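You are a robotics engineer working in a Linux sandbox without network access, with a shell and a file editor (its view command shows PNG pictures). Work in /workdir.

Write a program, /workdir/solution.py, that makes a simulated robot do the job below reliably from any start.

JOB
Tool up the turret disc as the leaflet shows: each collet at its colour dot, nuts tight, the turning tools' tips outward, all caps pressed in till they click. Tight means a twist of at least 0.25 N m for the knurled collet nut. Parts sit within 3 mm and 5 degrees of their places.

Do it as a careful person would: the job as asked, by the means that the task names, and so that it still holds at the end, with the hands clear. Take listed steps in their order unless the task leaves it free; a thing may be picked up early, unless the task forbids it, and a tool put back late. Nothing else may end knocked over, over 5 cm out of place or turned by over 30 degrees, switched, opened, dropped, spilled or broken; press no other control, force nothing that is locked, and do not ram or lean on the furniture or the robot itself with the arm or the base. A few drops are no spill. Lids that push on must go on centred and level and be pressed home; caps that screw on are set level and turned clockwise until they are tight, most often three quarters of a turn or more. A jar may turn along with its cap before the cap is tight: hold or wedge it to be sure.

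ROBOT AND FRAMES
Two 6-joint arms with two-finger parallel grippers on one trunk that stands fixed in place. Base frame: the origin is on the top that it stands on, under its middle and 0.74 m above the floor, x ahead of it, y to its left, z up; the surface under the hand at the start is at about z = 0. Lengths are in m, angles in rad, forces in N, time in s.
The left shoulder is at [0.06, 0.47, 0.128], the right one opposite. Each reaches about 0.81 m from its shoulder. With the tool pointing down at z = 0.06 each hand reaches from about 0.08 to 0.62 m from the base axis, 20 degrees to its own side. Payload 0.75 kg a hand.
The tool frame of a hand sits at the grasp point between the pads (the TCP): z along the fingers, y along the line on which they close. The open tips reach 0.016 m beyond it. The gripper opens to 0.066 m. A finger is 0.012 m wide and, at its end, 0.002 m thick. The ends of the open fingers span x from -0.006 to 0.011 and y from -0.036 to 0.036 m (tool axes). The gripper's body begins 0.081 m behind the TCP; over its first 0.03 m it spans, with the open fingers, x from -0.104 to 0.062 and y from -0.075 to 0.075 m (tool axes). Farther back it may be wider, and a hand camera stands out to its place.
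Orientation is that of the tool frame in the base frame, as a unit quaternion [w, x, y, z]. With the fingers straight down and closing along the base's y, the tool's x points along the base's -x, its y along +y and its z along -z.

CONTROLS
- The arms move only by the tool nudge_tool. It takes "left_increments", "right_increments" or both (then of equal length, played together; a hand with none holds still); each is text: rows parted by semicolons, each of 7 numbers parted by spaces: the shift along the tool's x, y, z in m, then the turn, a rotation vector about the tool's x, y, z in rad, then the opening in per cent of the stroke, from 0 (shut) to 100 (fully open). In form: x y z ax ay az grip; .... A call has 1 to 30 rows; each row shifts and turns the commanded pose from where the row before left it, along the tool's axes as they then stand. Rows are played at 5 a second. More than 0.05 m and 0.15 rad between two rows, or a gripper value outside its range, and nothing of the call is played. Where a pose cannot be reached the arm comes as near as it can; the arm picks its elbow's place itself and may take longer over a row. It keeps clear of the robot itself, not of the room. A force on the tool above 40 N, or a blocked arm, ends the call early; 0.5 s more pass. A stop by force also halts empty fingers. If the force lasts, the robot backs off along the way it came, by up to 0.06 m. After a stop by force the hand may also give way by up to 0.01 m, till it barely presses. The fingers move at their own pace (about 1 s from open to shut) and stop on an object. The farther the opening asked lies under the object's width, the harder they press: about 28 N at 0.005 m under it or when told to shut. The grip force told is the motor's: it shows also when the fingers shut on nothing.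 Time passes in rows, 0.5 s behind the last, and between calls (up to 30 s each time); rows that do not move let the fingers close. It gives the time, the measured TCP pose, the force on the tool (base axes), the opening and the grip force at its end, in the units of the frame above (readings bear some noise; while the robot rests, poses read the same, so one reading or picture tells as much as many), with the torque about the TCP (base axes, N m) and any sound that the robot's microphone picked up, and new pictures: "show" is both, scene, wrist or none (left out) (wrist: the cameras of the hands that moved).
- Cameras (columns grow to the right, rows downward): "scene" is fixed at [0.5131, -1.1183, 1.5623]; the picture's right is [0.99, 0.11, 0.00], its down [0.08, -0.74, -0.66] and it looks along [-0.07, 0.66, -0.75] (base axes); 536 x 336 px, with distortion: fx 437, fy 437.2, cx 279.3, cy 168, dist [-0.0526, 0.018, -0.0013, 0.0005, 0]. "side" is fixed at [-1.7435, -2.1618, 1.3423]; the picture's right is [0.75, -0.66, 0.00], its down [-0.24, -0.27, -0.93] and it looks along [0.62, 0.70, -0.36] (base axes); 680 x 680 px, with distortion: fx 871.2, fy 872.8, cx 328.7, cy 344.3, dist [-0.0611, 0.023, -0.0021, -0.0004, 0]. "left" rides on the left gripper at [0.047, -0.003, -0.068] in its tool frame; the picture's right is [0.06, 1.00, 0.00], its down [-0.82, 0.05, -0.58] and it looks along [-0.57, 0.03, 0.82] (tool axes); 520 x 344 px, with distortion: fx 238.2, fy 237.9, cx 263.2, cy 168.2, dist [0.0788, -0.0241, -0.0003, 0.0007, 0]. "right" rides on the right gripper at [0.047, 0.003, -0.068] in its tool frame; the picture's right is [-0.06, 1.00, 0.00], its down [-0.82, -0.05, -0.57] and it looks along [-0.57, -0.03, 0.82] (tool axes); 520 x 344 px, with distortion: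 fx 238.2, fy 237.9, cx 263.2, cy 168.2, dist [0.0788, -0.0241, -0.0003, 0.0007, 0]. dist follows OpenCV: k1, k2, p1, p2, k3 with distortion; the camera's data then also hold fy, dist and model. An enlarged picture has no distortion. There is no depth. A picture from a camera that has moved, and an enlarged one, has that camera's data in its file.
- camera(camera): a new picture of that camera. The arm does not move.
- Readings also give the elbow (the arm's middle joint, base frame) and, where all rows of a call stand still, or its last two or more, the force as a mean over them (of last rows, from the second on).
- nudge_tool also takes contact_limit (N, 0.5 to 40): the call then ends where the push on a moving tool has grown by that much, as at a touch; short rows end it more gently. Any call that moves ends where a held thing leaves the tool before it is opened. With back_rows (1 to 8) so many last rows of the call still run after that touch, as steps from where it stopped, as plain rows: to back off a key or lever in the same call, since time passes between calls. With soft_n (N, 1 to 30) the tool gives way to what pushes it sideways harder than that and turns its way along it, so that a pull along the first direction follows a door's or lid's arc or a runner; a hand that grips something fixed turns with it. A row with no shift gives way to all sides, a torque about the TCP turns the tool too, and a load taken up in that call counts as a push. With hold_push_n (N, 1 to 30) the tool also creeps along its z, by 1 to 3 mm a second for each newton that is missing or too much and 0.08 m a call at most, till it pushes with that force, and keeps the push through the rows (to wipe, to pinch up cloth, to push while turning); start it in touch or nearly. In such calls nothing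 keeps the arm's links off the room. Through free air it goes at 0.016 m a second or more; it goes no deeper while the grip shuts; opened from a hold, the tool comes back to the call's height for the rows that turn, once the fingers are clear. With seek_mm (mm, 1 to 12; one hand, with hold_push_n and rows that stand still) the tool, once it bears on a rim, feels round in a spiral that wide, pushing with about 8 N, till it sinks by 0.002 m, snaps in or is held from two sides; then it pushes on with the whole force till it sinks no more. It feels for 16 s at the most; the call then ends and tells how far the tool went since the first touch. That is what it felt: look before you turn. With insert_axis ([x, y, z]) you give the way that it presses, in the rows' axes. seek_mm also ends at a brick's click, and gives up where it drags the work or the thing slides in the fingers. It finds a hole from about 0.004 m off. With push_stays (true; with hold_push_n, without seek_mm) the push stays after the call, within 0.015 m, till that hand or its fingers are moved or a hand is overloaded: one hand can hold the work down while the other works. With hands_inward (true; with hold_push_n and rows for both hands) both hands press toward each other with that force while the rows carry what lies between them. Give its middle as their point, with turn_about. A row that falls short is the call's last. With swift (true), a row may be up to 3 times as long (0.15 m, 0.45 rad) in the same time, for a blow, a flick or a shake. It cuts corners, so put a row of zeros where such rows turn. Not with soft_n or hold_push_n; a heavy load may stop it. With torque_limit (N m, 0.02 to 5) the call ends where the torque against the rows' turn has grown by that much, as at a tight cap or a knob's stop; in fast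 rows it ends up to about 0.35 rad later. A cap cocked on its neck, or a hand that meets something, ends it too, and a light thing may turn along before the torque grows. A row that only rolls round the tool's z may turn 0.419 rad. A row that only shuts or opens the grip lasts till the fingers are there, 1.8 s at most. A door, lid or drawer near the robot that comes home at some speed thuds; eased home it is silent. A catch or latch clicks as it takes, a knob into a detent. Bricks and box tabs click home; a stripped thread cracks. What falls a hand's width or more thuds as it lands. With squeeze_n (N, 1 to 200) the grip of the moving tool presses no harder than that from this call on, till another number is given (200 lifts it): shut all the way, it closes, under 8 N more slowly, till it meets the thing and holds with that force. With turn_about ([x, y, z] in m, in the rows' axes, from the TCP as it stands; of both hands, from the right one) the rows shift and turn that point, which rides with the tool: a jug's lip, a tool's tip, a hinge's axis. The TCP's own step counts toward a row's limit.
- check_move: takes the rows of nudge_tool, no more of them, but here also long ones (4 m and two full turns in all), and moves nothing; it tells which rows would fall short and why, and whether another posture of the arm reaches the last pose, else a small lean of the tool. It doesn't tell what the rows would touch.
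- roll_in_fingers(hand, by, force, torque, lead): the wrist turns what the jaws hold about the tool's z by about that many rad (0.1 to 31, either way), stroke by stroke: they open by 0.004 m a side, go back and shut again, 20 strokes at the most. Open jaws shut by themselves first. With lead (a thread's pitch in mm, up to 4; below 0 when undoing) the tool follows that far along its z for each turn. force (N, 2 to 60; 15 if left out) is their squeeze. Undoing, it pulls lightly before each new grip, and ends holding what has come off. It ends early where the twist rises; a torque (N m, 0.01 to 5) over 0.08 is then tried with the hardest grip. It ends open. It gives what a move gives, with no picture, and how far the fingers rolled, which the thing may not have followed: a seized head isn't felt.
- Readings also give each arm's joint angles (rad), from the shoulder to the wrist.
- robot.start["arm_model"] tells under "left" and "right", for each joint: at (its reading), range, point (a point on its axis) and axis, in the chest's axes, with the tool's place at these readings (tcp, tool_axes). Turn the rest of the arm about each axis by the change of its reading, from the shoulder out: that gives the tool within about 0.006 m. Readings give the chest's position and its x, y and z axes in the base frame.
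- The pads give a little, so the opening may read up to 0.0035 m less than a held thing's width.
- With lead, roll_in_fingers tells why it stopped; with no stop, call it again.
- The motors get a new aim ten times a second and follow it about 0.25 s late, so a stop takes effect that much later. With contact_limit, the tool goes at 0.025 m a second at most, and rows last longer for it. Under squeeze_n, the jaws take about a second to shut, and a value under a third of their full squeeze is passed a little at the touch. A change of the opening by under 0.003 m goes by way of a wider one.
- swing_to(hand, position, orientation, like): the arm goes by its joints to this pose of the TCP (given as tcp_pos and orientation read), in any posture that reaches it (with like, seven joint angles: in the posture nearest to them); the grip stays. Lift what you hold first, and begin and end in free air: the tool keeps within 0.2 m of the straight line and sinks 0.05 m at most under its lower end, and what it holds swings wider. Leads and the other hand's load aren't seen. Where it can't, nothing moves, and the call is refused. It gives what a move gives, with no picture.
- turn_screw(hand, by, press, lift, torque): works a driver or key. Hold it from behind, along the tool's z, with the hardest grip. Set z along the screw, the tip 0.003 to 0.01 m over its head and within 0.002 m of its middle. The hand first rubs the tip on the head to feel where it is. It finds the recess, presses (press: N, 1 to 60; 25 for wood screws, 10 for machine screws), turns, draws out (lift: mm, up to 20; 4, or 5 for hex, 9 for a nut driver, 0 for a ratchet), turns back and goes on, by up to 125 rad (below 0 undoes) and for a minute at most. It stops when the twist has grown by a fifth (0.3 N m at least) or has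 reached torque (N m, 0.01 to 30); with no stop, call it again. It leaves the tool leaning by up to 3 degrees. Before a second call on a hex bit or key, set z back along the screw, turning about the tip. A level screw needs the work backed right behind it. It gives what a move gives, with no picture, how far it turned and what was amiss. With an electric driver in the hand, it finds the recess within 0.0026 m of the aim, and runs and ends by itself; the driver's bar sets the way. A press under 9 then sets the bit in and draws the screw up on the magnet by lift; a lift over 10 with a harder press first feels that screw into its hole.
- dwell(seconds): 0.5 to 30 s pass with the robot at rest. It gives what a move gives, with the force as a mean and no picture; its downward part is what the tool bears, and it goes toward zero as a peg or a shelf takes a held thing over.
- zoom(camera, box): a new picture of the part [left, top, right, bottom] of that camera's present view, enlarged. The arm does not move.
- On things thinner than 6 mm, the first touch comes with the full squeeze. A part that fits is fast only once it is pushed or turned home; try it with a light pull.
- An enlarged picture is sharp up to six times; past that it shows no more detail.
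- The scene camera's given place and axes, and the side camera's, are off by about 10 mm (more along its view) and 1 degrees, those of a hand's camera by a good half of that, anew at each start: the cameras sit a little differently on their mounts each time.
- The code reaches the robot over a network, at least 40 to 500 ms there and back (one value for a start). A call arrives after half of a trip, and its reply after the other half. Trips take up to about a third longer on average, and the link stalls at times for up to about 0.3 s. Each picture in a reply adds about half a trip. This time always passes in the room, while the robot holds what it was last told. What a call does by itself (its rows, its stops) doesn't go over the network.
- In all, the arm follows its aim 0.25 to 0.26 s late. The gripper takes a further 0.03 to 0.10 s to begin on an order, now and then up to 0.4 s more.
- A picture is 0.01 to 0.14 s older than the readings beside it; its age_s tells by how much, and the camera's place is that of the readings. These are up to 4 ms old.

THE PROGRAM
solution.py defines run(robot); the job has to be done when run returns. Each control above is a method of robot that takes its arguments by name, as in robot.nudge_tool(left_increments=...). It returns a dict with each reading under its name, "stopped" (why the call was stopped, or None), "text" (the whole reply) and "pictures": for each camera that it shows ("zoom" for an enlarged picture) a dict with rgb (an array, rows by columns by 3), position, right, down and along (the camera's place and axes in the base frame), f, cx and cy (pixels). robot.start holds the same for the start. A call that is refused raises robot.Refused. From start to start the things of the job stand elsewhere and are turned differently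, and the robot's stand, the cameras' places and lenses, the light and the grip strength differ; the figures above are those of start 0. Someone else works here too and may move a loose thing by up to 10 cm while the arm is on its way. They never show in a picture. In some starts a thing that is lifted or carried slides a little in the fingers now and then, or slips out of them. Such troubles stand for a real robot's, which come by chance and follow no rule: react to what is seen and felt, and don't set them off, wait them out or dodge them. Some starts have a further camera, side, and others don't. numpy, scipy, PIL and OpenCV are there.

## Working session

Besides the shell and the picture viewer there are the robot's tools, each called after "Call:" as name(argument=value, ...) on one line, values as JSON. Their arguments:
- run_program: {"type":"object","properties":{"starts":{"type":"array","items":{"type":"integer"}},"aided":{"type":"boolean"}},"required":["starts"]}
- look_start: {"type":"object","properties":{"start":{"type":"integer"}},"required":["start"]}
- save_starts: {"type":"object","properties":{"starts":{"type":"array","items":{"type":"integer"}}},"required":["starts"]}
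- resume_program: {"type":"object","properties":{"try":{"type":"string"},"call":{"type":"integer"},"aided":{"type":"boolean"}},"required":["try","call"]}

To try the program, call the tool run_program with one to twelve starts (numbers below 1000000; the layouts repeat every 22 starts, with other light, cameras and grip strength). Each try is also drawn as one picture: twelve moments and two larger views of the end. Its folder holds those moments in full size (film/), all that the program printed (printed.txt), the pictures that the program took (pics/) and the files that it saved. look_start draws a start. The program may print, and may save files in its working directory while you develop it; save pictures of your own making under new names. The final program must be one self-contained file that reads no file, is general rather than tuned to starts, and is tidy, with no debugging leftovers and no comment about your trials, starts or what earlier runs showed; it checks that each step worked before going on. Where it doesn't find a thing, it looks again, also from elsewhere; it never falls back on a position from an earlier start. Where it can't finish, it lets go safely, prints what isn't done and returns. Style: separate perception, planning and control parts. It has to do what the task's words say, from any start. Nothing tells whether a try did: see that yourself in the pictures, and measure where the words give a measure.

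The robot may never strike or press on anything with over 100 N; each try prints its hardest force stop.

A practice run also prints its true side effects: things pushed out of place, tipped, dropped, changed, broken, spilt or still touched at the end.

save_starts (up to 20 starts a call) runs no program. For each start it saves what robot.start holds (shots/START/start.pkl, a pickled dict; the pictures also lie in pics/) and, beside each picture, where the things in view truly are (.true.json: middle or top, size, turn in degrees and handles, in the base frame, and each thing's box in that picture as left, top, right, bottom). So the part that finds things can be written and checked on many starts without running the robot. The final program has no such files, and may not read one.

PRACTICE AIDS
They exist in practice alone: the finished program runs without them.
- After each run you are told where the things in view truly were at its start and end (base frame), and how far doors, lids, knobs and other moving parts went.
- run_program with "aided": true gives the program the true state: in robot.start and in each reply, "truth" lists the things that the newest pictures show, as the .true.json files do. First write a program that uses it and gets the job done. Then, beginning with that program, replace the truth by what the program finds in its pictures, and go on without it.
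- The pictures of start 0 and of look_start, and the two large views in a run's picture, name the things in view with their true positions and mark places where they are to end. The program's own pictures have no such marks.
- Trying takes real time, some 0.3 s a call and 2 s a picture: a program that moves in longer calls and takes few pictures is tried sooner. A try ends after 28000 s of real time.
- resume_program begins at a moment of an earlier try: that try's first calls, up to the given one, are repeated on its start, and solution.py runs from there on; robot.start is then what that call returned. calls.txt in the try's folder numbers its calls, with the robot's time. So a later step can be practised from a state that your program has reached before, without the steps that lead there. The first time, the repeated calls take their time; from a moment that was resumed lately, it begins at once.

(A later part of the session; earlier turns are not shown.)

```bash
cd /workdir; cat src/e_fitting.py src/f_calibration.py src/g_world.py src/j_tracking.py src/i_survey.py
```

```text
class Fit:
    """A pose found from pictures: how well the edges bear it out, and how well it is pinned down."""

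    def __init__(self, frame, support, seen, information):
        self.frame = frame
        self.support = support           # share of the visible edges that were found
        self.seen = seen                 # how many edge points were in view
        self.information = information   # on a twist in the body's own frame


def fit_pose(shape, frame, views, reaches, spread, axes=np.eye(3), others=(), prior=None):
    """Refine a pose so that the shape's edges lie on those of the pictures.

    reaches gives each round's search distance in metres. spread is how far the pose may
    be from the prior, as three shifts of its middle and three turns along the given axes.
    """
    prior = frame if prior is None else prior
    to_hinge = adjoint(inverse(pose(shape.middle, prior[:3, :3].T @ axes)))
    stiffness = to_hinge.T @ np.diag(1 / np.square(spread)) @ to_hinge
    sights = [(view, inverse(view.frame)) for view in views]
    for reach in reaches:
        matches, seen = [], 0.0
        for view, into in sights:
            local = into @ frame
            pixels = max(2.0, reach * view.focal[0] / max(apply(local, shape.middle)[2], 0.03))
            *match, weights = match_edges(view, shape, local, pixels, [(s, into @ f) for s, f in others])
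            matches.append((view, into, pixels, *match))
            seen += weights.sum()
        for _ in range(2):
            information, pull, found = np.zeros((6, 6)), np.zeros(6), 0.0
            for view, into, pixels, points, normals, targets, weights in matches:
                local = into @ frame
                spots = apply(local, points)
                misses = ((view.project(spots) - targets) * normals).sum(1)
                slopes = np.column_stack([normals, -(normals * spots[:, :2]).sum(1) / spots[:, 2]])
                slopes = (slopes * view.focal[0] / spots[:, 2:]) @ local[:3, :3]
                slopes = np.hstack([slopes, np.cross(points, slopes)])
                trust = weights / (1 + (misses / (0.45 * pixels)) ** 2) ** 2
                noise = max(1.5, 0.6 * pixels) ** 2
                information += slopes.T @ (slopes * trust[:, None]) / noise
                pull += slopes.T @ (trust * misses) / noise
                found += trust.sum()
            pull += stiffness @ untwist(inverse(prior) @ frame)
            frame = frame @ twist(-np.linalg.solve(information + stiffness, pull))
    return Fit(frame, found / max(seen, 1e-6), seen, information)
# =============================================================================
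# Perception: calibration of the arms and their cameras
# =============================================================================

class Calibration:
    """Finds both arms' errors together with the places of the level things that they saw."""

    VIEW_NOISE = np.array([0.3 * MM] * 3 + [0.1 * DEG] * 3)
    FINGER_NOISE = np.array([0, 0, 0, 0, 1 * DEG, 0])

    def __init__(self, chains):
        self.chains = chains
        self.sightings = []

    def add(self, view, thing, fit):
        """Note where a thing was seen from a hand's camera; thing is None for its own fingers."""
        back = inverse(fit.frame) @ view.frame
        carry = adjoint(back)
        cover = np.linalg.inv(fit.information + 1e-3 * np.eye(6)) + carry @ np.diag(self.VIEW_NOISE ** 2) @ carry.T
        cover += np.diag(self.FINGER_NOISE ** 2) * (thing is None)
        self.sightings.append((view, thing, back, np.linalg.cholesky(np.linalg.inv(cover)).T))

    def solve(self):
        things = [thing for thing in dict.fromkeys(sighting[1] for sighting in self.sightings) if thing]
        size = len(Chain.ERROR_SPREAD)
        arm_slots = {chain: np.arange(size) + size * i for i, chain in enumerate(self.chains)}
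        thing_slots = {thing: np.arange(4) + 2 * size + 4 * i for i, thing in enumerate(things)}
        values = np.concatenate([chain.errors for chain in self.chains]
                                + [[*thing.frame[:3, 3], heading(thing.frame)] for thing in things])
        means, spreads = values.copy(), np.ones(len(values))
        for slots in arm_slots.values():
            means[slots], spreads[slots] = 0, Chain.ERROR_SPREAD
        for thing, slots in thing_slots.items():
            means[slots[2]], spreads[slots[2]] = thing.kind.level, 0.5 * MM
        for patience in (1e4, 100, 30):
            normal, pull = np.diag(1 / spreads ** 2), (values - means) / spreads ** 2
            for sighting in self.sightings:
                slots = np.concatenate([arm_slots[sighting[0].chain], thing_slots.get(sighting[1], [])]).astype(int)
                miss = self.misfit(sighting, values[slots])
                slopes = np.array([self.misfit(sighting, values[slots] + step) - miss
                                   for step in np.eye(len(slots)) * 1e-6]) / 1e-6
                trust = 1 / (1 + miss @ miss / patience)
                normal[np.ix_(slots, slots)] += trust * slopes @ slopes.T
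                pull[slots] += trust * slopes @ miss
            values = values - np.linalg.solve(normal, pull)
        for chain, slots in arm_slots.items():
            chain.errors = values[slots]
        for thing, slots in thing_slots.items():
            thing.frame = pose(values[slots[:3]], rot(UP * values[slots[3]]))

    @staticmethod
    def misfit(sighting, values):
        view, thing, back, root = sighting
        if thing is None:
            return root @ untwist(back @ inverse(view.chain.true_mount(values)))
        camera = view.chain.true_camera(view.read_frame, view.joints, values[:-4])
        return root @ untwist(back @ inverse(camera) @ pose(values[-4:-1], rot(UP * values[-1])))
# =============================================================================
# Perception: what is where
# =============================================================================

class Thing:
    def __init__(self, kind, frame):
        self.kind = kind
        self.shape = kind.shape
        self.frame = frame
        self.fitted = False   # whether it is in its place on the disc

    @property
    def middle(self):
        return apply(self.frame, self.shape.middle)


class World:
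    CELL = 5 * MM

    def __init__(self, chains):
        self.things = [Thing(MAST, np.eye(4))] + [Thing(ARM_BASE, shift(*chain.shoulder[:2])) for chain in chains]
        self.grid = np.stack(np.meshgrid(np.arange(-0.2, 0.9, self.CELL), np.arange(-0.8, 0.95, self.CELL), [0.0],
                                         indexing="ij"), axis=-1)[:, :, 0]
        self.setbacks = []   # tool poses at which the present step has gone wrong
        self.on_table = (self.grid[..., 0] > -0.06) & (np.abs(self.grid[..., 1] - 0.1) < 0.7)

    def add(self, kind, frame):
        self.things.append(Thing(kind, frame))
        return self.things[-1]

    def all_of(self, kind):
        return [thing for thing in self.things if thing.kind is kind]

    def bodies(self, *apart_from):
        """(shape, pose) of the things, the large ones first."""
        things = sorted(self.things, key=lambda thing: -thing.shape.radius)
        return [(thing.shape, thing.frame) for thing in things if thing not in apart_from]

    def rack_round(self, frame):
        """The rack, if a thing at this pose stands in one of its holes."""
        for rack in self.all_of(RACK):
            if frame[2, 2] > 0.95 and rack.shape.distance_to(apply(inverse(rack.frame), [frame[:3, 3] + UP * 4 * MM])) < -2 * MM:
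                return rack
        return None

    def has_room(self, shape, frame, *apart_from):
        """Whether a shape could be at this pose without lying inside a known thing."""
        core = apply(frame, shape.middle + 0.75 * (np.vstack([shape.corners, shape.middle]) - shape.middle))
        return all(other.distance_to(apply(inverse(place), core)).min() > -2 * MM
                   for other, place in self.bodies(self.rack_round(frame), *apart_from))

    def ground(self, points):
        """The height of the level surface that a thing would rest on at each point."""
        heights = np.zeros(points.shape[:-1])
        for thing in self.things:
            if thing.kind in (DISC, PLATE, RACK, ARM_BASE):
                local = apply(inverse(thing.frame), points)[..., :2]
                for solid in thing.shape.solids:
                    walls = np.abs(solid.normals[:, 2]) < 0.5
                    inside = (local @ solid.normals[walls, :2].T < solid.offsets[walls]).all(axis=-1)
                    heights = np.where(inside, np.maximum(heights, solid.corners[:, 2].max() + thing.frame[2, 3]), heights)
        return heights

    def mosaic(self, views, maps, points):
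        """The mean of the views' maps at the points, nearer views counting more; NaN marks no evidence."""
        total, weights = np.zeros(points.shape[:2]), np.full(points.shape[:2], 1.0)
        for view, values in zip(views, maps):
            spots = apply(inverse(view.frame), points)
            values = np.where(view.blocked, np.nan, values).astype(np.float32)
            seen = cv2.remap(values, view.project(spots).astype(np.float32), None, cv2.INTER_NEAREST, borderValue=np.nan)
            weight = (np.isfinite(seen) & (spots[..., 2] > 0.03)) * (0.6 / np.linalg.norm(spots, axis=-1)) ** 4
            total += weight * np.nan_to_num(seen)
            weights += weight
        return total / weights

    def find_table(self, views):
        teal = self.mosaic(views, [view.colours["table"] for view in views], self.grid) > 0.4
        teal = cv2.morphologyEx(teal.astype(np.uint8), cv2.MORPH_OPEN, np.ones((7, 7)))
        self.on_table = cv2.fillConvexPoly(teal.copy(), cv2.convexHull(cv2.findNonZero(teal)), 1) > 0
# =============================================================================
# Perception: keeping track of a part in close views
# =============================================================================

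def sight_resting(world, view, thing):
    """The (score, pose) of a thing that should still be about where it was, though it may have tipped over."""
    spread = [4 * MM, 4 * MM, 0.4 * MM, 0.5 * DEG, 0.5 * DEG, 5 * DEG]
    search = Search(world, [view], thing)
    guesses = [thing.frame, search.slide(thing.shape, thing.frame, [view], 8 * MM)[1]]
    score, frame = search.judge(thing.kind, guesses, [view], (4, 3, 2, 1, 0.7), spread, known=True)
    if score < 0.55 and not world.rack_round(frame):
        tipped = search.identify(thing.kind, thing.middle * (1, 1, 0) + UP * world.ground(thing.middle))
        if tipped[0] > max(1.2 * score, Search.PLAIN):
            return tipped
    return score, frame


def between_fingers(grip, grasp):
    """The part's pose in the tool as shut fingers allow it: it can only slide and pivot between them."""
    return twist(untwist(grip @ grasp.frame) * (1, 0, 1, 0, 1, 0)) @ inverse(grasp.frame)


def sight_held(views, shape, grip):
    """The score of a held part, and its pose in the tool, allowing that it has slid or pivoted between the fingers."""
    views = [view.on_hand() for view in views]
    steps, angles = np.arange(-14, 15) * MM, np.arange(-48, 49, 3) * DEG
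    moves, slips = lattice(steps, [0.0], steps), lattice(angles * 0.03, steps, steps)
    frames = [PAD @ turn(Y_AXIS, angle) @ inverse(PAD) @ grip for angle in angles]
    scores, away = 0.0, np.linalg.norm(slips, axis=1)
    for view in views:
        maps = view.wide_edge_maps(max(1.0, view.focal[0] / 240))
        scores += np.concatenate([found / (total + 10) for found, total in
                                  (outline_scores(view, maps, shape, frame, moves) for frame in frames)])
    likeliest = peaks(scores * (away < 4.5 * MM), slips, 4, 2 * MM) + peaks(scores * (1 - 5 * away), slips, 8, 2 * MM)
    fits = [fit_pose(shape, start, views, np.array([1.4, 1, 0.7, 0.5, 0.5]) * MM,
                     [1.5 * MM, 0.5 * MM, 1.5 * MM, 0.5 * DEG, 2 * DEG, 0.7 * DEG])
            for start in [grip] + [shift(*moves[i % len(moves)]) @ frames[i // len(moves)] for i in set(likeliest)]]
    best = max(fits, key=lambda fit: fit.seen * (fit.support - 0.25)
               - (5 * len(views) + 0.05 * fit.seen) * math.tanh(shape.moved(grip, fit.frame) / (8 * MM)))
    return best.support * best.seen / (best.seen + 10 * len(views)), best.frame


def sight_seated(world, views, thing, guesses, floor):
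    """The (score, pose) of a part that is on its seat's axis, near one of these poses and most likely the first."""
    search, spread = Search(world, views, thing, floor=floor), [0.6 * MM, 0.6 * MM, 1.5 * MM, DEG, DEG, 2 * DEG]
    results = [search.judge(thing.kind, [guess], views, (2.5, 2, 1.4, 1, 0.7), spread, known=True) for guess in guesses]
    return max(results, key=lambda result: result[0] * (1.1 if result is results[0] else 1))


def sight_fixed(world, view, thing, frame, reach):
    """Fit a thing on the disc, or the disc itself, for the small error of the arm's present posture."""
    fits = [fit_pose(thing.shape, start, [view], np.array([3, 2, 1.5, 1, 0.7]) * MM,
                     [1.5 * MM, 1.5 * MM, MM, 0.25 * DEG, 0.25 * DEG, 0.3 * DEG], others=world.bodies(thing))
            for start in (frame, Search.slide(thing.shape, frame, [view], reach)[1])]
    return fits[1] if fits[1].support > 1.1 * fits[0].support else fits[0]


def sight_offered(view, thing, hand, tool):
    """Fit a part that the other hand holds out."""
    return fit_pose(thing.shape, thing.frame, [view], np.array([5, 4, 3, 2, 1.4, 1, 0.7]) * MM,
                    [2 * MM] * 3 + [1 * DEG] * 3, others=[(hand, tool)])
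class Survey:
    """Makes sense of the first pictures: calibrates the arms and finds the fixtures."""

    def __init__(self, world, chains):
        self.world, self.chains = world, chains
        self.calibration = Calibration(chains)
        self.disc = next(iter(world.all_of(DISC)), None)
        self.used = set()

    def learn_camera(self, views):
        """Take a hand camera's colour cast from the table and its seat on the mount from the fingers."""
        chain = views[0].chain
        teal = np.vstack([view.table_colour() for view in views])
        chain.camera_gains = TABLE_COLOUR / np.median(teal, axis=0).astype(np.float32)
        steady = copy.copy(views[0])
        steady.__dict__ = {name: value for name, value in vars(steady).items() if name not in vars(View)}
        steady.rgb = np.median([view.rgb for view in views], axis=0).astype(np.uint8)
        steady.blocked = np.zeros_like(steady.blocked)
        fingers, tool = finger_shape(round(steady.gap / MM, 1)), steady.frame @ inverse(chain.true_mount())
        steps = np.linspace(-15 * MM, 15 * MM, 21)
        moves = lattice(steps, steps, 2 * steps) @ steady.frame[:3, :3].T
        scores, _ = outline_scores(steady, steady.wide_edge_maps(2), fingers, tool, moves)
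        fits = [fit_pose(fingers, shift(*moves[i]) @ tool, [steady], np.array([2.5, 2, 2, 1.4, 1, 0.6, 0.6]) * MM,
                         [15 * MM] * 3 + [2 * DEG] * 3, prior=tool) for i in peaks(scores, moves, 8, 4 * MM)]
        fit = max(fits, key=lambda fit: fit.support)
        if fit.support > 0.5:
            self.calibration.add(steady, None, fit)
        chain.calibrated = True

    def update(self, views):
        self.calibration.solve()
        for view in views:
            view.relocate()

    def find_disc(self, views):
        """Add the views that show the disc's three dots; returns whether both arms have seen it."""
        self.update(views)
        for view in views:
            fit = None if view in self.used else find_disc_in(view)
            if fit:
                self.disc = self.disc or self.world.add(DISC, fit.frame)
                self.calibration.add(view, self.disc, fit)
                self.used.add(view)
        self.update(views)
        return {view.chain for view in self.used} == set(self.chains)

    def refine(self, views):
        """Add the views that show only a part of the disc."""
        for view in views:
            if view not in self.used:
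                fit = fit_pose(DISC.shape, self.disc.frame, [view], np.array([10, 7, 5, 3, 2, 1.4]) * MM, [0.01] * 3 + [0.03] * 3)
                if fit.support > 0.45 and fit.seen > 120:
                    self.calibration.add(view, self.disc, fit)
                    self.used.add(view)
        self.update(views)
```

```bash
cd /workdir; cat src/q_scout.py src/r_handling.py src/t_job.py
```

```text
# =============================================================================
# Control: looking about
# =============================================================================

class Scout:
    """Takes the hands' cameras round the table and keeps the world up to date."""

    def __init__(self, crew):
        self.crew, self.world = crew, crew.world
        self.eyes = []       # where the present search has looked from
        self.overview = []   # the wide views that the survey starts from

    def tour(self, arm, places, stops, *apart_from):
        """Bring an arm to one good viewpoint after another; yields its lookout at each."""
        lookout = Lookout(arm.lens, places, self.world.bodies(*apart_from), self.eyes)
        for _ in range(stops):
            tool = lookout.next(arm.tool)
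            if tool is None:
                return
            self.crew.go(arm, tool)
            if arm.opening < arm.STROKE:
                arm.set_opening(arm.STROKE)
            yield lookout

    def share(self, spots):
        """For each empty hand, the spots that lie nearer to it than to another."""
        arms = [arm for arm in self.crew.arms if not arm.held]
        nearest = np.argmin([np.linalg.norm(spots - arm.chain.shoulder, axis=1) for arm in arms], axis=0)
        return [(arm, nearest == i) for i, arm in enumerate(arms) if (nearest == i).any()]

    def sweep(self, stops, near=None, within=None):
        """Wide views that cover the table as far as the arms reach, or a part of it."""
        spots = self.world.grid[::8, ::8][self.world.on_table[::8, ::8]]
        spots = spots[np.linalg.norm(spots - near * (1, 1, 0), axis=1) < within] if near is not None else spots
        spots = spots + UP * (self.world.ground(spots) + 0.02)[:, None]
        views = []
        for arm, mine in self.share(spots):
            mine &= np.linalg.norm(spots - arm.chain.shoulder, axis=1) < 0.7
            if mine.any():
                for lookout in self.tour(arm, spots[mine, None], stops):
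                    views.append(arm.view())
                    if lookout.wanted.max() < 0.15:
                        break
        return views

    def close_ups(self, spots, radius=0.045, *apart_from):
        """Enlarged views of each spot, from two sides at least."""
        spots, views = np.array(spots), []
        for arm, mine in self.share(spots):
            places = np.array([ring_round(spot, radius) for spot in spots[mine]])
            counts = np.zeros(len(places))
            for lookout in self.tour(arm, places, 2 + len(places), *apart_from):
                due = (lookout.seen > 0.2 * lookout.seen.max()) & (counts < 2)
                while due.any():
                    views.append(arm.zoom(places[np.argmax(due * lookout.seen)], 3.5))
                    shown = views[-1].shows(views[-1].pixels(places.reshape(-1, 3))).reshape(len(places), -1).all(axis=1)
                    shown[np.argmax(due * lookout.seen)] = True
                    counts += shown & due
                    due &= ~shown
                lookout.wanted = (counts < 2) / (1 + 0.5 * counts)
        return views

    def calibrate(self):
        """Sweep the table, and learn the arms' errors from the disc; returns the views."""
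        survey = Survey(self.world, [arm.chain for arm in self.crew.arms])
        for arm in self.crew.arms:
            arm.move([shift(z=VANTAGE_HEIGHT - arm.tool[2, 3]) @ arm.tool], straight=True)
        views = self.sweep(12)
        for arm in self.crew.arms:
            survey.learn_camera([view for view in views if view.chain is arm.chain])
        survey.find_disc(views)
        for arm in self.crew.arms if survey.disc else ():
            arm.lens.relocate()
            views += [arm.view() for _ in self.tour(arm, [ring_round(survey.disc.frame[:3, 3] + UP * 0.02, 0.06)], 6)]
        if not survey.find_disc(views):
            self.eyes += [view.frame[:3, 3] for view in views]
            raise Trouble("the disc was not seen by both hands")
        survey.refine(views)
        self.world.find_table(views)
        self.find_fixtures([LEAFLET], views)
        close = []
        for arm in self.crew.arms:
            for tool in working_poses(arm.lens, survey.disc.frame, Obstacles(self.world.bodies())):
                self.crew.go(arm, tool)
                close.append(arm.view())
            survey.refine(close)
        survey.refine(close + views)
        return views

    def survey(self):
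        """Find everything that the job needs, and what stands in its way."""
        self.overview = self.overview or self.calibrate()
        self.take_stock(self.overview)
        self.hunt(PARTS, 1)
        self.overview = []
        return True

    def missing(self, kinds):
        return list((Counter(kinds) - Counter(thing.kind for thing in self.world.things)).elements())

    def hunt(self, kinds, rounds):
        """Search the whole table, from new viewpoints each round, while one of these things is lacking."""
        for _ in range(rounds):
            if self.missing(kinds):
                self.take_stock(self.sweep(14))

    def look_again(self, spot):
        """Forget the loose things round a spot, and find them anew."""
        held = [arm.held for arm in self.crew.arms]
        stale = [thing for thing in self.world.things if thing.kind in (*PARTS, PLATE, RACK) and not thing.fitted
                 and thing not in held and np.linalg.norm((thing.middle - spot)[:2]) < 0.11 + thing.shape.radius]
        stale += [thing for thing in self.world.things if self.world.rack_round(thing.frame) in stale and thing not in held]
        views = self.sweep(6, spot, 0.22)
        self.world.things = [thing for thing in self.world.things if thing not in stale]
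        self.take_stock(views, spot, 0.35)

    def find_fixtures(self, kinds, views):
        for kind in self.missing(kinds):
            if not Search(self.world, views).find([kind])[0]:
                views += self.sweep(8)
                Search(self.world, views).find([kind])
        self.crew.lowest = TRAVEL_HEIGHT

    def take_stock(self, views, near=None, within=None):
        """Find whatever the world lacks, starting from these wide views."""
        self.find_fixtures([LEAFLET, PLATE, RACK], views)
        for rack in self.world.all_of(RACK):
            if self.missing(RACKED) and (near is None or np.linalg.norm(rack.middle - near) < within):
                close = self.close_ups(apply(rack.frame, [(0, y, 0.015) for y in (-0.07, 0, 0.07)]), 0.055)
                Search(self.world, close).find_racked(self.missing(RACKED), rack)
                views += close
        if self.missing(PARTS):
            views += self.find(self.missing(PARTS), views, near, within)
        self.eyes = self.eyes + [view.frame[:3, 3] for view in views] if self.missing(PARTS) else []

    def find(self, kinds, views, near=None, within=None):
        """Search wide views for things, and enter those that close-ups bear out; returns the close-ups."""
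        sighted, doubtful = Search(self.world, views).find(kinds, near, within)
        spots = [thing.middle for thing in sighted]
        for _, kind, frame in doubtful:
            spot = apply(frame, kind.shape.middle)
            if len(spots) < len(kinds) + 1 and all(np.linalg.norm(spot - other) > 0.03 for other in spots):
                spots.append(spot)
        close = self.close_ups(spots, 0.045, *sighted) if spots else []
        self.world.things = [thing for thing in self.world.things if thing not in sighted]
        if close:
            Search(self.world, close).find(kinds, near, within)
        return close
# =============================================================================
# Control: taking, passing on and letting go
# =============================================================================

class Handler:
    PRESENT, HELD = 0.33, 0.33

    def __init__(self, crew):
        self.crew, self.world = crew, crew.world

    def pick(self, thing, hold):
        """Take a thing from where it rests and lift it clear, unless it turns out to need another grasp."""
        arm = self.crew.arm_for(hold)
        thing.frame, arm.opening = hold.frame, hold.opening
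        self.crew.go(arm, hold.tool @ shift(z=-BACK_OFF))
        self.confirm(arm, thing)
        if thing.shape.moved(hold.frame, thing.frame) > 7 * MM:
            return
        obstacles = Obstacles(self.world.bodies(thing))
        rise = next((z for z in (0.04, 0.06) if obstacles.clearance(thing.shape, shift(z=z) @ thing.frame) > 4 * MM), 0.08)
        self.grab(arm, thing, hold.grasp)
        self.take_up(arm, thing, hold.grasp)
        if not arm.glide(shift(z=rise) @ arm.tool, UP, step=0.014, give=0.03):
            raise Trouble(f"the {thing.kind.name} does not come up")

    def confirm(self, arm, thing):
        view = arm.zoom(apply(thing.frame, thing.shape.middle + 1.3 * (thing.shape.corners - thing.shape.middle)), 4)
        score, frame = sight_resting(self.world, view, thing)
        if score < self.PRESENT:
            raise Trouble(f"the {thing.kind.name} is not where it was seen", thing.middle)
        thing.frame = frame

    def grab(self, arm, thing, grasp):
        """Bring the open fingers round a thing and shut them."""
        self.reach(arm, thing, thing.frame @ grasp.frame)
        self.shut(arm, thing, grasp.width)

    @staticmethod
    def reach(arm, thing, tool):
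        arm.move([tool @ shift(z=-0.026)], straight=True, speed=0.1)
        if not arm.glide(tool @ shift(z=-MM), tool[:3, 2], PAD[:3, 3], step=6 * MM, give=7 * MM):
            raise Trouble(f"something keeps the {arm.side} hand from the {thing.kind.name}", thing.middle)

    @staticmethod
    def shut(arm, thing, width):
        arm.set_opening(0)
        if not -4 < arm.gap - width < 2:
            raise Trouble(f"the fingers shut to {arm.gap:.0f} mm on the {thing.kind.name}", thing.middle)

    @staticmethod
    def take_up(arm, thing, grasp):
        arm.held, arm.grasp = thing, grasp._replace(held=True)
        arm.grip = between_fingers(inverse(arm.tool) @ thing.frame, grasp)

    def check_grip(self, arm):
        """Look how the held part sits in the fingers; in doubt, against a second background too."""
        thing, known, start = arm.held, between_fingers(arm.grip, arm.grasp), arm.tool
        views = [arm.zoom(apply(thing.frame, thing.shape.corners), 4)]
        score, grip = sight_held(views, thing.shape, known)
        if score < self.HELD or thing.shape.moved(known, grip) > 4 * MM:
            self.crew.travel(arm, shift(*unit(arm.chain.shoulder - start[:3, 3]) * (0.035, 0.035, 0) + 0.025 * UP) @ start)
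            views.append(arm.zoom(apply(thing.frame, thing.shape.corners), 2.5))
            score, grip = sight_held(views, thing.shape, known)
            self.crew.travel(arm, start)
        arm.grip, arm.sure, thing.frame = grip, score > self.HELD, arm.tool @ grip

    @staticmethod
    def let_go(arm, opening, back_off=True):
        """Open the fingers and draw the hand back."""
        arm.held = None
        arm.set_opening(opening)
        if back_off:
            tool = arm.tool
            arm.glide(tool @ shift(z=-0.03), -tool[:3, 2], step=0.016, give=0.02)
            arm.move([tool @ shift(z=-BACK_OFF)], straight=True, speed=0.12)

    def draw_clear(self, arm):
        """Take a hand that is among the things, or at the other hand, out the way it came."""
        other = self.crew.other(arm)
        bodies = self.world.bodies(arm.held) + ([] if arm.held else [(hand_shape(round(other.gap)), other.tool)])
        cramped = Obstacles(bodies).clearance_along(arm.moving_bodies(), [arm.tool]) < 0.015
        if arm.held and cramped:
            arm.glide(shift(z=0.04) @ arm.tool, UP, give=0.03)
        elif not arm.held and (cramped or arm.opening == 0):
            self.let_go(arm, arm.opening or min(arm.STROKE, arm.gap + 12), cramped)

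    def set_down(self, hold):
        """Put the held part on the table."""
        arm = self.crew.arm_for(hold)
        self.crew.go(arm, raised(arm.chain, shift(z=0.02) @ hold.frame @ inverse(arm.grip), RUN_UP))
        self.check_grip(arm)
        tool, thing = hold.frame @ inverse(arm.grip), arm.held
        arm.move([shift(z=0.02) @ tool], straight=True, speed=0.07)
        if arm.glide(shift(z=4 * MM) @ tool, -UP, step=6 * MM):
            arm.glide(shift(z=-(4 if arm.sure else 12) * MM) @ tool, -UP, step=4 * MM, give=4 * MM, guided=True)
        arm.relax()
        if arm.sure and arm.tool[2, 3] > tool[2, 3] + 8 * MM:
            raise Trouble(f"something lies where the {thing.kind.name} was to be put down", thing.middle)
        thing.frame = shift(*(thing.frame - hold.frame)[:2, 3]) @ hold.frame
        self.let_go(arm, hold.opening)

    def hand_over(self, giving, taking):
        """Pass the held part to the other hand."""
        giver, taker = self.crew.arm_for(giving), self.crew.arm_for(taking)
        thing = giver.held
        self.crew.go(giver, giving.tool)
        self.check_grip(giver)
        taker.opening = taking.opening
        self.crew.travel(taker, thing.frame @ taking.grasp.frame @ shift(z=-BACK_OFF))
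        view = taker.zoom(apply(thing.frame, thing.shape.corners), 4)
        thing.frame = sight_offered(view, thing, giver.moving_bodies()[0][0], giver.tool).frame
        self.grab(taker, thing, taking.grasp)
        self.take_up(taker, thing, taking.grasp)
        self.let_go(giver, giving.opening)
        self.crew.park(giver)
# =============================================================================
# The job
# =============================================================================

class Job:
    ATTEMPTS = 16

    def __init__(self, crew):
        self.crew, self.world = crew, crew.world
        self.chains = [arm.chain for arm in crew.arms]
        self.scout, self.handler = Scout(crew), Handler(crew)
        self.to_do = list(STEPS)
        self.holds = []   # what the hands are trying just now

    @staticmethod
    def source(arm):
        return InHand(arm.chain, arm.held.kind, arm.grasp._replace(frame=inverse(arm.grip)))

    def loose(self, kind):
        return [thing for thing in self.world.all_of(kind) if not thing.fitted]

    def fetch(self, step):
        """Pick up the part that can best be brought to the step's seat."""
        if not self.loose(step.kind):
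            self.scout.hunt([step.kind] * (len(self.world.all_of(step.kind)) + 1), 4)
        if not self.loose(step.kind):
            raise GiveUp(f"no {step.kind.name} was found")
        thing, route = choose_part(self.world, self.chains, step, self.loose(step.kind))
        if route.cost == np.inf:
            raise Trouble(f"no hand can get at the {step.kind.name}", thing.middle)
        self.holds = [route.start]
        self.handler.pick(thing, route.start)

    def carry_on(self, fitter, arm):
        """Take the held part one leg further."""
        thing = arm.held
        route = Router(self.world, self.chains, fitter.step, thing).onward(self.source(arm))
        self.holds = [hold for hold in (route.end, route.taker) if hold.chain]
        if route.way == "seat":
            fitter.insert(route.end)
        elif route.way == "air":
            self.handler.hand_over(route.end, route.taker)
        elif route.way:
            self.handler.set_down(route.end)
            if route.way == "anyhow" or not arm.sure:
                self.scout.look_again(thing.middle)
        else:
            raise Trouble(f"there is no way on for the {thing.kind.name}")

    def advance(self, step):
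        """Do the next piece of a step's work; returns whether the step is done."""
        fitter = Fitter(self.crew, self.scout, self.handler, step)
        thing, arm = fitter.fitted(step.kind), next((arm for arm in self.crew.arms if arm.held), None)
        self.holds = []
        if thing and step.kind is NUT:
            fitter.tighten(thing)
        elif arm:
            self.carry_on(fitter, arm)
        elif not thing and not (step.kind in self.scout.missing(PARTS) and fitter.search_seat()):
            self.fetch(step)
        return thing is not None

    def recover(self, trouble):
        """Draw the hands clear, and look again where things may have changed."""
        self.world.setbacks += [hold.tool for hold in self.holds]
        self.holds = []
        for arm in sorted(self.crew.arms, key=lambda arm: arm.held is not None):
            self.handler.draw_clear(arm)
        if trouble.spot is not None:
            self.scout.look_again(trouble.spot)

    def persist(self, what, attempt):
        """Repeat an attempt, recovering from what goes wrong, until it says that it is done."""
        self.world.setbacks, pending = [], None
        for _ in range(self.ATTEMPTS):
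            try:
                if pending:
                    self.recover(pending)
                pending = None
                if attempt():
                    return
            except Trouble as trouble:
                print(f"{what}: {trouble}")
                pending = trouble
        raise GiveUp(f"too much went wrong with {what}")

    def work(self):
        self.persist("the survey", self.scout.survey)
        while self.to_do:
            self.persist(self.to_do[0], lambda: self.advance(self.to_do[0]))
            del self.to_do[0]

    def withdraw(self):
        """Put down whatever is held, and take the hands clear."""
        for arm in sorted(self.crew.arms, key=lambda arm: arm.held is None):
            self.handler.draw_clear(arm)
            if arm.held:
                router, source = Router(self.world, self.chains, self.to_do[0], arm.held), self.source(arm)
                route = cheapest([router.aside([source]), router.anyhow(source)])
                if route.cost == np.inf:
                    raise Trouble(f"there is no safe place for the {arm.held.kind.name}")
                self.handler.set_down(route.end)
            self.crew.park(arm)
        return True


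def run(robot):
    job = Job(Crew(robot))
    try:
        job.work()
    except (GiveUp, ArithmeticError, LookupError, ValueError) as reason:
        print(f"Stopped: {reason}")
    try:
        job.persist("clearing the hands", job.withdraw)
    except GiveUp as reason:
        print(f"Stopped: {reason}")
    print("Not done: " + "; ".join(map(str, job.to_do)) if job.to_do else "The disc is tooled up.")
```

```bash
cd /workdir; cat src/s_fitter.py src/m_lookout.py src/o_strokes.py
```

```text
# =============================================================================
# Control: seating the parts
# =============================================================================

class Fitter:
    """Does one step's work at the disc."""

    # Where each attempt aims, in millimetres off the seat as it is seen: along the fingers' width, and their stroke.
    PROBES = [(0.3, 0), (0.3, 0), (-1, 0), (1.5, 0), (0.3, 0), (0.3, 1.3), (0.3, -1.3), (-2.3, 0), (2.6, 0)]
    GENTLE = 8
    CAP_PUSH = 28
    FLUSH = 4
    TIGHT = 0.33
    SEEN, LIKELY, SURE = 0.3, 0.27, 0.38

    def __init__(self, crew, scout, handler, step):
        self.crew, self.world, self.scout, self.handler, self.step = crew, crew.world, scout, handler, step
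        self.disc = self.world.all_of(DISC)[0]
        self.place = self.disc.frame @ step.place
        self.mouth = -np.inf if step.over else self.place[2, 3] + step.entry * MM   # the part is hidden below this

    def fitted(self, kind):
        """The thing of a kind that is already fitted at this step's station, or None."""
        return next((thing for thing in self.world.all_of(kind)
                     if thing.fitted and np.linalg.norm((thing.frame - self.place)[:2, 3]) < 0.01), None)

    def sight_seat(self, arm):
        """The small motion from where the seat is held to be to where this hand sees it."""
        error = sight_fixed(self.world, arm.view(), self.disc, self.disc.frame, 8 * MM).frame @ inverse(self.disc.frame)
        if self.step.seat is not DISC:
            seat = self.fitted(self.step.seat)
            view = arm.zoom(apply(seat.frame, seat.shape.corners[seat.shape.corners[:, 2] > 0.02]), 4)
            fit = sight_fixed(self.world, view, seat, error @ seat.frame, 3 * MM)
            if fit.support > self.SEEN:
                error = fit.frame @ inverse(seat.frame)
        return error

    def above(self, arm, target, height):
        """The tool's pose with the held part that many millimetres over the target."""
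        return shift(z=height * MM) @ target @ inverse(arm.grip)

    def insert(self, hold):
        """Put the held part in its seat, unless it has moved so in the fingers that its way must be planned anew."""
        arm, step = self.crew.arm_for(hold), self.step
        thing, planned, hover = arm.held, arm.grip, step.entry + step.over + HOVER
        self.place = shift(z=(self.place - hold.frame)[2, 3]) @ hold.frame
        self.crew.go(arm, raised(arm.chain, self.above(arm, self.place, hover), RUN_UP))
        snaps = self.crew.link.snaps
        for probe in self.PROBES:
            self.handler.check_grip(arm)
            if thing.shape.moved(planned, arm.grip) > 7 * MM:
                return
            arm.move([self.above(arm, self.place, hover)], straight=True, speed=0.07)
            if self.lower(arm, probe) or self.crew.link.snaps > snaps:
                break
            arm.relax()
            arm.glide(self.above(arm, self.place, hover - 14), UP, step=0.014, give=0.03)
            arm.move([raised(arm.chain, self.above(arm, self.place, hover), RUN_UP)], straight=True, speed=0.1)
        else:
            raise Trouble(f"the {thing.kind.name} does not go in")
        if step.kind in CAPS:
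            self.press(arm, snaps)
        arm.relax()
        reached = (thing.frame - self.place)[2, 3] / MM
        thing.frame = self.place
        self.handler.let_go(arm, hold.opening)
        if step.kind in CAPS:
            self.snap_in(arm, thing, snaps)
        elif self.inspect(arm, thing, step.proud, reached) > step.proud + self.FLUSH:
            raise Trouble(f"the {thing.kind.name} has not gone all the way in")
        thing.frame, thing.fitted = self.place, True

    def lower(self, arm, probe):
        """Let the held part down into its seat, aiming off by the probe; whether it went in."""
        step, foot, across = self.step, arm.grip[:3, 3], arm.tool[:3, 1]
        target = shift(*(probe[0] * np.cross(across, UP) + probe[1] * across) * MM) @ self.sight_seat(arm) @ self.place
        if step.over and not arm.glide(self.above(arm, target, step.entry + 14), -UP, foot, 7 * MM):
            return False
        arm.glide(self.above(arm, target, step.entry + 2), -UP, foot, 4 * MM)
        return np.linalg.norm((arm.held.frame - target)[:2, 3]) < 1.8 * MM and self.sink(arm, target)

    def sink(self, arm, target):
        """Go down till the held part is home, resists, or is pushed aside; whether it is well inside its seat."""
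        step, limit = self.step, np.clip(arm.force[2], 0, 8) + self.GENTLE
        for count in range(16):
            offset = (arm.held.frame - target)[:3, 3] / MM
            height, astray = offset[2], np.linalg.norm(offset[:2]) > 3
            if height < step.proud + 1 or astray or arm.force[2] > limit or arm.held_back(-UP, 6 * MM):
                break
            stride = min(4 if height > step.entry - 4 else 8, height - step.proud + 1)
            if not arm.nudge(-np.r_[offset[:2] * (count == 0), stride] * MM):
                return False
        inside = step.entry - 2.5 if step.kind in CAPS else max(step.proud + 2.5, (0.6 if arm.sure else 0.3) * step.entry)
        return not astray and height < inside

    def press(self, arm, snaps):
        """Push straight down, harder and harder, until there is a click."""
        for _ in range(9):
            if self.crew.link.snaps > snaps or arm.force[2] > self.CAP_PUSH or not arm.nudge(-UP * 5 * MM):
                break

    def snap_in(self, arm, thing, snaps):
        """Press on a cap with shut fingers until it has clicked."""
        for _ in range(3):
            if self.crew.link.snaps > snaps:
                return
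            start, axes = arm.tool, arm.tool[:3, :3]
            self.inspect(arm, thing, self.step.proud, self.step.entry)
            self.crew.go(arm, start)
            tips = finger_shape(0).corners @ axes.T
            lowest = tips[tips[:, 2] < tips[:, 2].min() + 2 * MM].mean(axis=0)
            tool = pose(apply(thing.frame, (0, 0, thing.shape.bounds[1, 2])) - lowest, axes)
            arm.set_opening(0)
            arm.move([shift(z=0.02) @ tool], straight=True, speed=0.1)
            arm.glide(tool, -UP, step=5 * MM)
            self.press(arm, snaps)
            arm.glide(shift(z=0.03) @ tool, UP, step=0.016, give=0.02)
            arm.opening = arm.STROKE
            arm.move([tool @ shift(z=-BACK_OFF)], straight=True, speed=0.1)
        if self.crew.link.snaps == snaps:
            raise Trouble(f"the {thing.kind.name} does not click in")

    def inspect(self, arm, thing, expected, highest):
        """Look that the part stands on its seat's axis; returns how many millimetres it is above its place."""
        guesses = [shift(z=height * MM) @ self.place for height in (expected, *np.arange(0, highest + 3, 4))]
        view = arm.zoom(np.vstack([apply(frame, thing.shape.corners * (1.3, 1.3, 1)) for frame in guesses]), 4)
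        score, frame = sight_seated(self.world, [view], thing, guesses, self.mouth)
        if score < self.SURE or abs(self.height_of(frame) - expected) > self.FLUSH:
            score, frame = max((score, frame), self.look_round(thing, guesses), key=lambda seen: seen[0])
        if score < self.LIKELY:
            thing.fitted = False
            raise Trouble(f"the {thing.kind.name} is not in its seat", thing.middle)
        thing.frame = frame
        return self.height_of(frame)

    def look_round(self, thing, guesses):
        views = self.scout.close_ups([apply(self.place, thing.shape.middle)], 0.045, thing)
        return sight_seated(self.world, views, thing, guesses, self.mouth)

    def search_seat(self):
        """Look whether a part that was lost sight of has got into this seat; returns whether it is home there."""
        step, thing = self.step, Thing(self.step.kind, self.place)
        score, thing.frame = self.look_round(thing, [shift(z=z * MM) @ self.place for z in np.arange(step.proud, step.entry, 4)])
        if score > self.SURE:
            self.world.things.append(thing)
            if step.kind not in CAPS and self.height_of(thing.frame) < step.proud + self.FLUSH:
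                thing.frame, thing.fitted = self.place, True
        return thing.fitted

    def height_of(self, frame):
        middle = self.step.kind.shape.middle
        return (apply(frame, middle) - apply(self.place, middle))[2] / MM

    def tighten(self, nut):
        """Screw a nut down, stroke by stroke, until it is tight."""
        chain, tools = plan_stroke([arm.chain for arm in self.crew.arms], Obstacles(self.world.bodies(nut)), self.place)
        if chain is None:
            raise Trouble("no hand gets at the nut")
        arm = next(arm for arm in self.crew.arms if arm.chain is chain)
        self.crew.go(arm, tools[0] @ shift(z=-BACK_OFF))
        height = np.clip(self.inspect(arm, nut, self.step.proud, self.step.proud), 0, self.step.proud)
        arm.opening = NUT_OPENING
        self.crew.go(arm, shift(z=height * MM) @ tools[0] @ shift(z=-BACK_OFF))
        self.handler.reach(arm, nut, shift(z=height * MM) @ tools[0])
        turns, friction = (len(tools) - 1) * STROKE_STEP / (2 * math.pi), [0.1]
        for _ in range(math.ceil(5.5 / turns)):
            self.handler.shut(arm, nut, NUT.bands[0].width)
            height = max(0.0, height - NUT_LEAD * turns)
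            stroke = stroke_from(arm.tool, shift(z=(height - 2) * MM) @ tools)
            resists = arm.move(stroke, straight=True, near=True, torque_limit=0.3)["stopped"]
            friction += [] if resists else [arm.torque[2]]
            arm.set_opening(NUT_OPENING)
            arm.move(stroke_from(arm.tool, shift(z=height * MM) @ tools[::-1]), straight=True)
            if resists and self.wrench(arm, nut, np.median(friction)):
                break
        else:
            raise Trouble("the nut does not come tight")
        arm.relax()
        self.handler.let_go(arm, NUT_OPENING)
        if self.inspect(arm, nut, 0, self.step.proud) > self.FLUSH:
            raise Trouble("the nut binds before it is down")
        nut.frame = self.place

    def wrench(self, arm, nut, friction):
        """Twist the nut on by small steps; whether it holds against the twist that makes it tight."""
        self.handler.shut(arm, nut, NUT.bands[0].width)
        axis, most = shift(*apply(arm.tool, PAD[:3, 3])), 0.0
        for _ in range(12):
            arm.steer(axis @ turn(UP, -0.04) @ inverse(axis))
            most = max(most, arm.torque[2] - friction)
            if most > self.TIGHT + 0.07:
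                break
        return most > self.TIGHT
# =============================================================================
# Planning: where to look from
# =============================================================================

VANTAGE_HEIGHT = 0.31


def vantage(chain, reach, azimuth=0, pitch=0, roll=0):
    """A tool pose well above everything on the table; the angles are in degrees."""
    return (shift(*chain.shoulder[:2]) @ turn(UP, azimuth * DEG) @ shift(reach, 0, VANTAGE_HEIGHT)
            @ turn(Y_AXIS, -pitch * DEG) @ turn(UP, roll * DEG) @ POINTING_DOWN)


@lru_cache(maxsize=None)
def vantages(chain):
    grid = itertools.product((0.15, 0.22, 0.3, 0.38, 0.45, 0.52), range(-105, 106, 15), (-20, -5, 10, 25), range(-90, 91, 45))
    tools = np.array([vantage(chain, *values) for values in grid])
    return tools[(chain.strain(tools) < 2) & (np.abs(tools[:, 1, 3]) < 0.72) & (tools[:, 0, 3] > 0.03)]


def working_poses(lens, disc, obstacles, count=5):
    """Tool poses close over the disc that show much of it, and are as unlike each other as may be."""
    chain, stations = lens.chain, np.array([(disc @ station(number))[:3, 3] for number in range(1, 9)])
    tools = np.array([disc @ station(number, 85, 95) @ turn(UP, roll * DEG) @ turn(Y_AXIS, pitch * DEG) @ POINTING_DOWN
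                      for number, roll, pitch in itertools.product(range(1, 9), range(0, 360, 30), (-10, 10, 30))])
    tools = np.array([tool for tool in tools[chain.strain(tools) < 2]
                      if lens.shows(lens.project(apply(inverse(tool @ chain.true_mount()), stations))).sum() >= 3
                      and obstacles.clearance(hand_shape(66), tool) > 0.025]).reshape(-1, 4, 4)
    joints, chosen = chain.joints_for(tools) * (2, 2, 2, 1, 1.5, 0.6), [0]
    while len(chosen) <= min(count, len(tools)):
        chosen.append(np.linalg.norm(joints[:, None] - joints[chosen[1:] or [0]], axis=2).min(axis=1).argmax())
    return tools[sorted(chosen[1:], key=lambda i: joints[i, 5])]


def ring_round(spot, radius):
    return spot + np.pad(regular(6, radius), ((0, 0), (0, 1)))


class Lookout:
    """Chooses poses from which a hand's camera shows some places, each time from a new side.

    lens is any view of that camera with open fingers. A place is a few points that are to be seen together.
    stale lists points that were looked from in vain.
    """

    def __init__(self, lens, places, bodies, stale=()):
        self.chain, self.places, self.bodies = lens.chain, np.array(places), bodies
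        self.obstacles = Obstacles(bodies)
        self.tools = vantages(self.chain)
        self.joints = self.chain.joints_for(self.tools)
        cameras = self.tools @ self.chain.true_mount()
        self.eyes = cameras[:, :3, 3]
        spots = (self.places.reshape(-1, 3) - self.eyes[:, None]) @ cameras[:, :3, :3]
        shown = lens.shows(lens.project(spots).reshape(-1, 2), border=14) & (spots[..., 2].ravel() > 0.1)
        offsets = self.places.mean(axis=1) - self.eyes[:, None]
        self.rays = unit(offsets)
        self.merits = (shown.reshape(len(self.tools), len(self.places), -1).all(axis=2) * self.rays[..., 2] ** 2
                       * (0.33 / np.linalg.norm(offsets, axis=-1)) ** 2)
        self.merits /= 1 + np.exp(-np.square((self.eyes[:, None] - np.reshape(stale, (-1, 3))) / 0.06).sum(axis=2)).sum(axis=1)[:, None]
        self.wanted = np.ones(len(self.places))
        self.checked = set()

    def check(self, i):
        self.checked.add(i)
        self.merits[i] *= self.obstacles.clearance(hand_shape(66), self.tools[i]) > 0.025
        for shape, frame in self.bodies:
            back = inverse(frame)
            hidden = shape.hides(apply(back, self.places.reshape(-1, 3)), apply(back, self.eyes[i]))
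            self.merits[i] *= 1 - hidden.reshape(len(self.places), -1).mean(axis=1)

    def next(self, tool):
        """The best pose to look from next, or None."""
        travel = 1 + 0.15 * np.abs(self.joints - self.chain.joints_for(tool)).max(axis=1)
        while True:
            gains = self.merits @ self.wanted / travel
            best = gains.argmax()
            if gains[best] < 0.01:
                return None
            if best in self.checked:
                break
            self.check(best)
        self.seen = self.merits[best].copy()
        self.wanted *= np.exp(-2.5 * self.seen)
        self.merits *= 1 - (self.seen > 0) * np.exp(-np.square(self.rays - self.rays[best]).sum(axis=-1) / 0.12)
        return self.tools[best]
# =============================================================================
# Planning: turning a nut
# =============================================================================

STROKE_STEP = 15 * DEG


def plan_stroke(chains, obstacles, frame):
    """The best chain, and its run of tool poses clockwise round a seated nut; (None, None) if no hand gets at it."""
    best = (np.inf, None, None)
    for pitch, chain in itertools.product(sorted(range(-35, 36, 5), key=abs), chains):
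        if 0.08 * abs(pitch) > best[0]:
            break
        grasp = pitched(17 * MM, 0, pitch * DEG, 7 * MM) @ shift(2 * MM)
        tools = np.array([frame @ turn(UP, -k * STROKE_STEP) @ grasp for k in range(24)])
        costs = np.maximum(chain.strain(tools), chain.strain(tools @ shift(z=-BACK_OFF * 0.7)))
        for k in np.flatnonzero(np.isfinite(costs)):
            room = obstacles.clearance_along(hand_at(NUT_OPENING), way_in(tools[k]))
            costs[k] += 1.5 * ramp(room, 8 * MM, 2 * MM) if room > 2 * MM else np.inf
        joints = chain.joints_for(tools)
        for first, count in itertools.product(range(24), range(3, 16)):
            run = np.arange(first, first + count) % 24
            cost = 0.08 * abs(pitch) + costs[run].max() + 12 / (count - 1)
            if cost < best[0] and np.abs(np.diff(joints[run], axis=0)).max() < 0.45:
                best = (cost, chain, tools[run])
    return best[1:]


def stroke_from(tool, tools):
    """Waypoints, a quarter turn apart at most, from where the tool is on a run of poses to its end."""
    here = np.argmin([abs(wrap(heading(other) - heading(tool))) for other in tools])
    return list(tools[np.linspace(here, len(tools) - 1, (len(tools) - here) // 7 + 2)[1:].round().astype(int)])
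```

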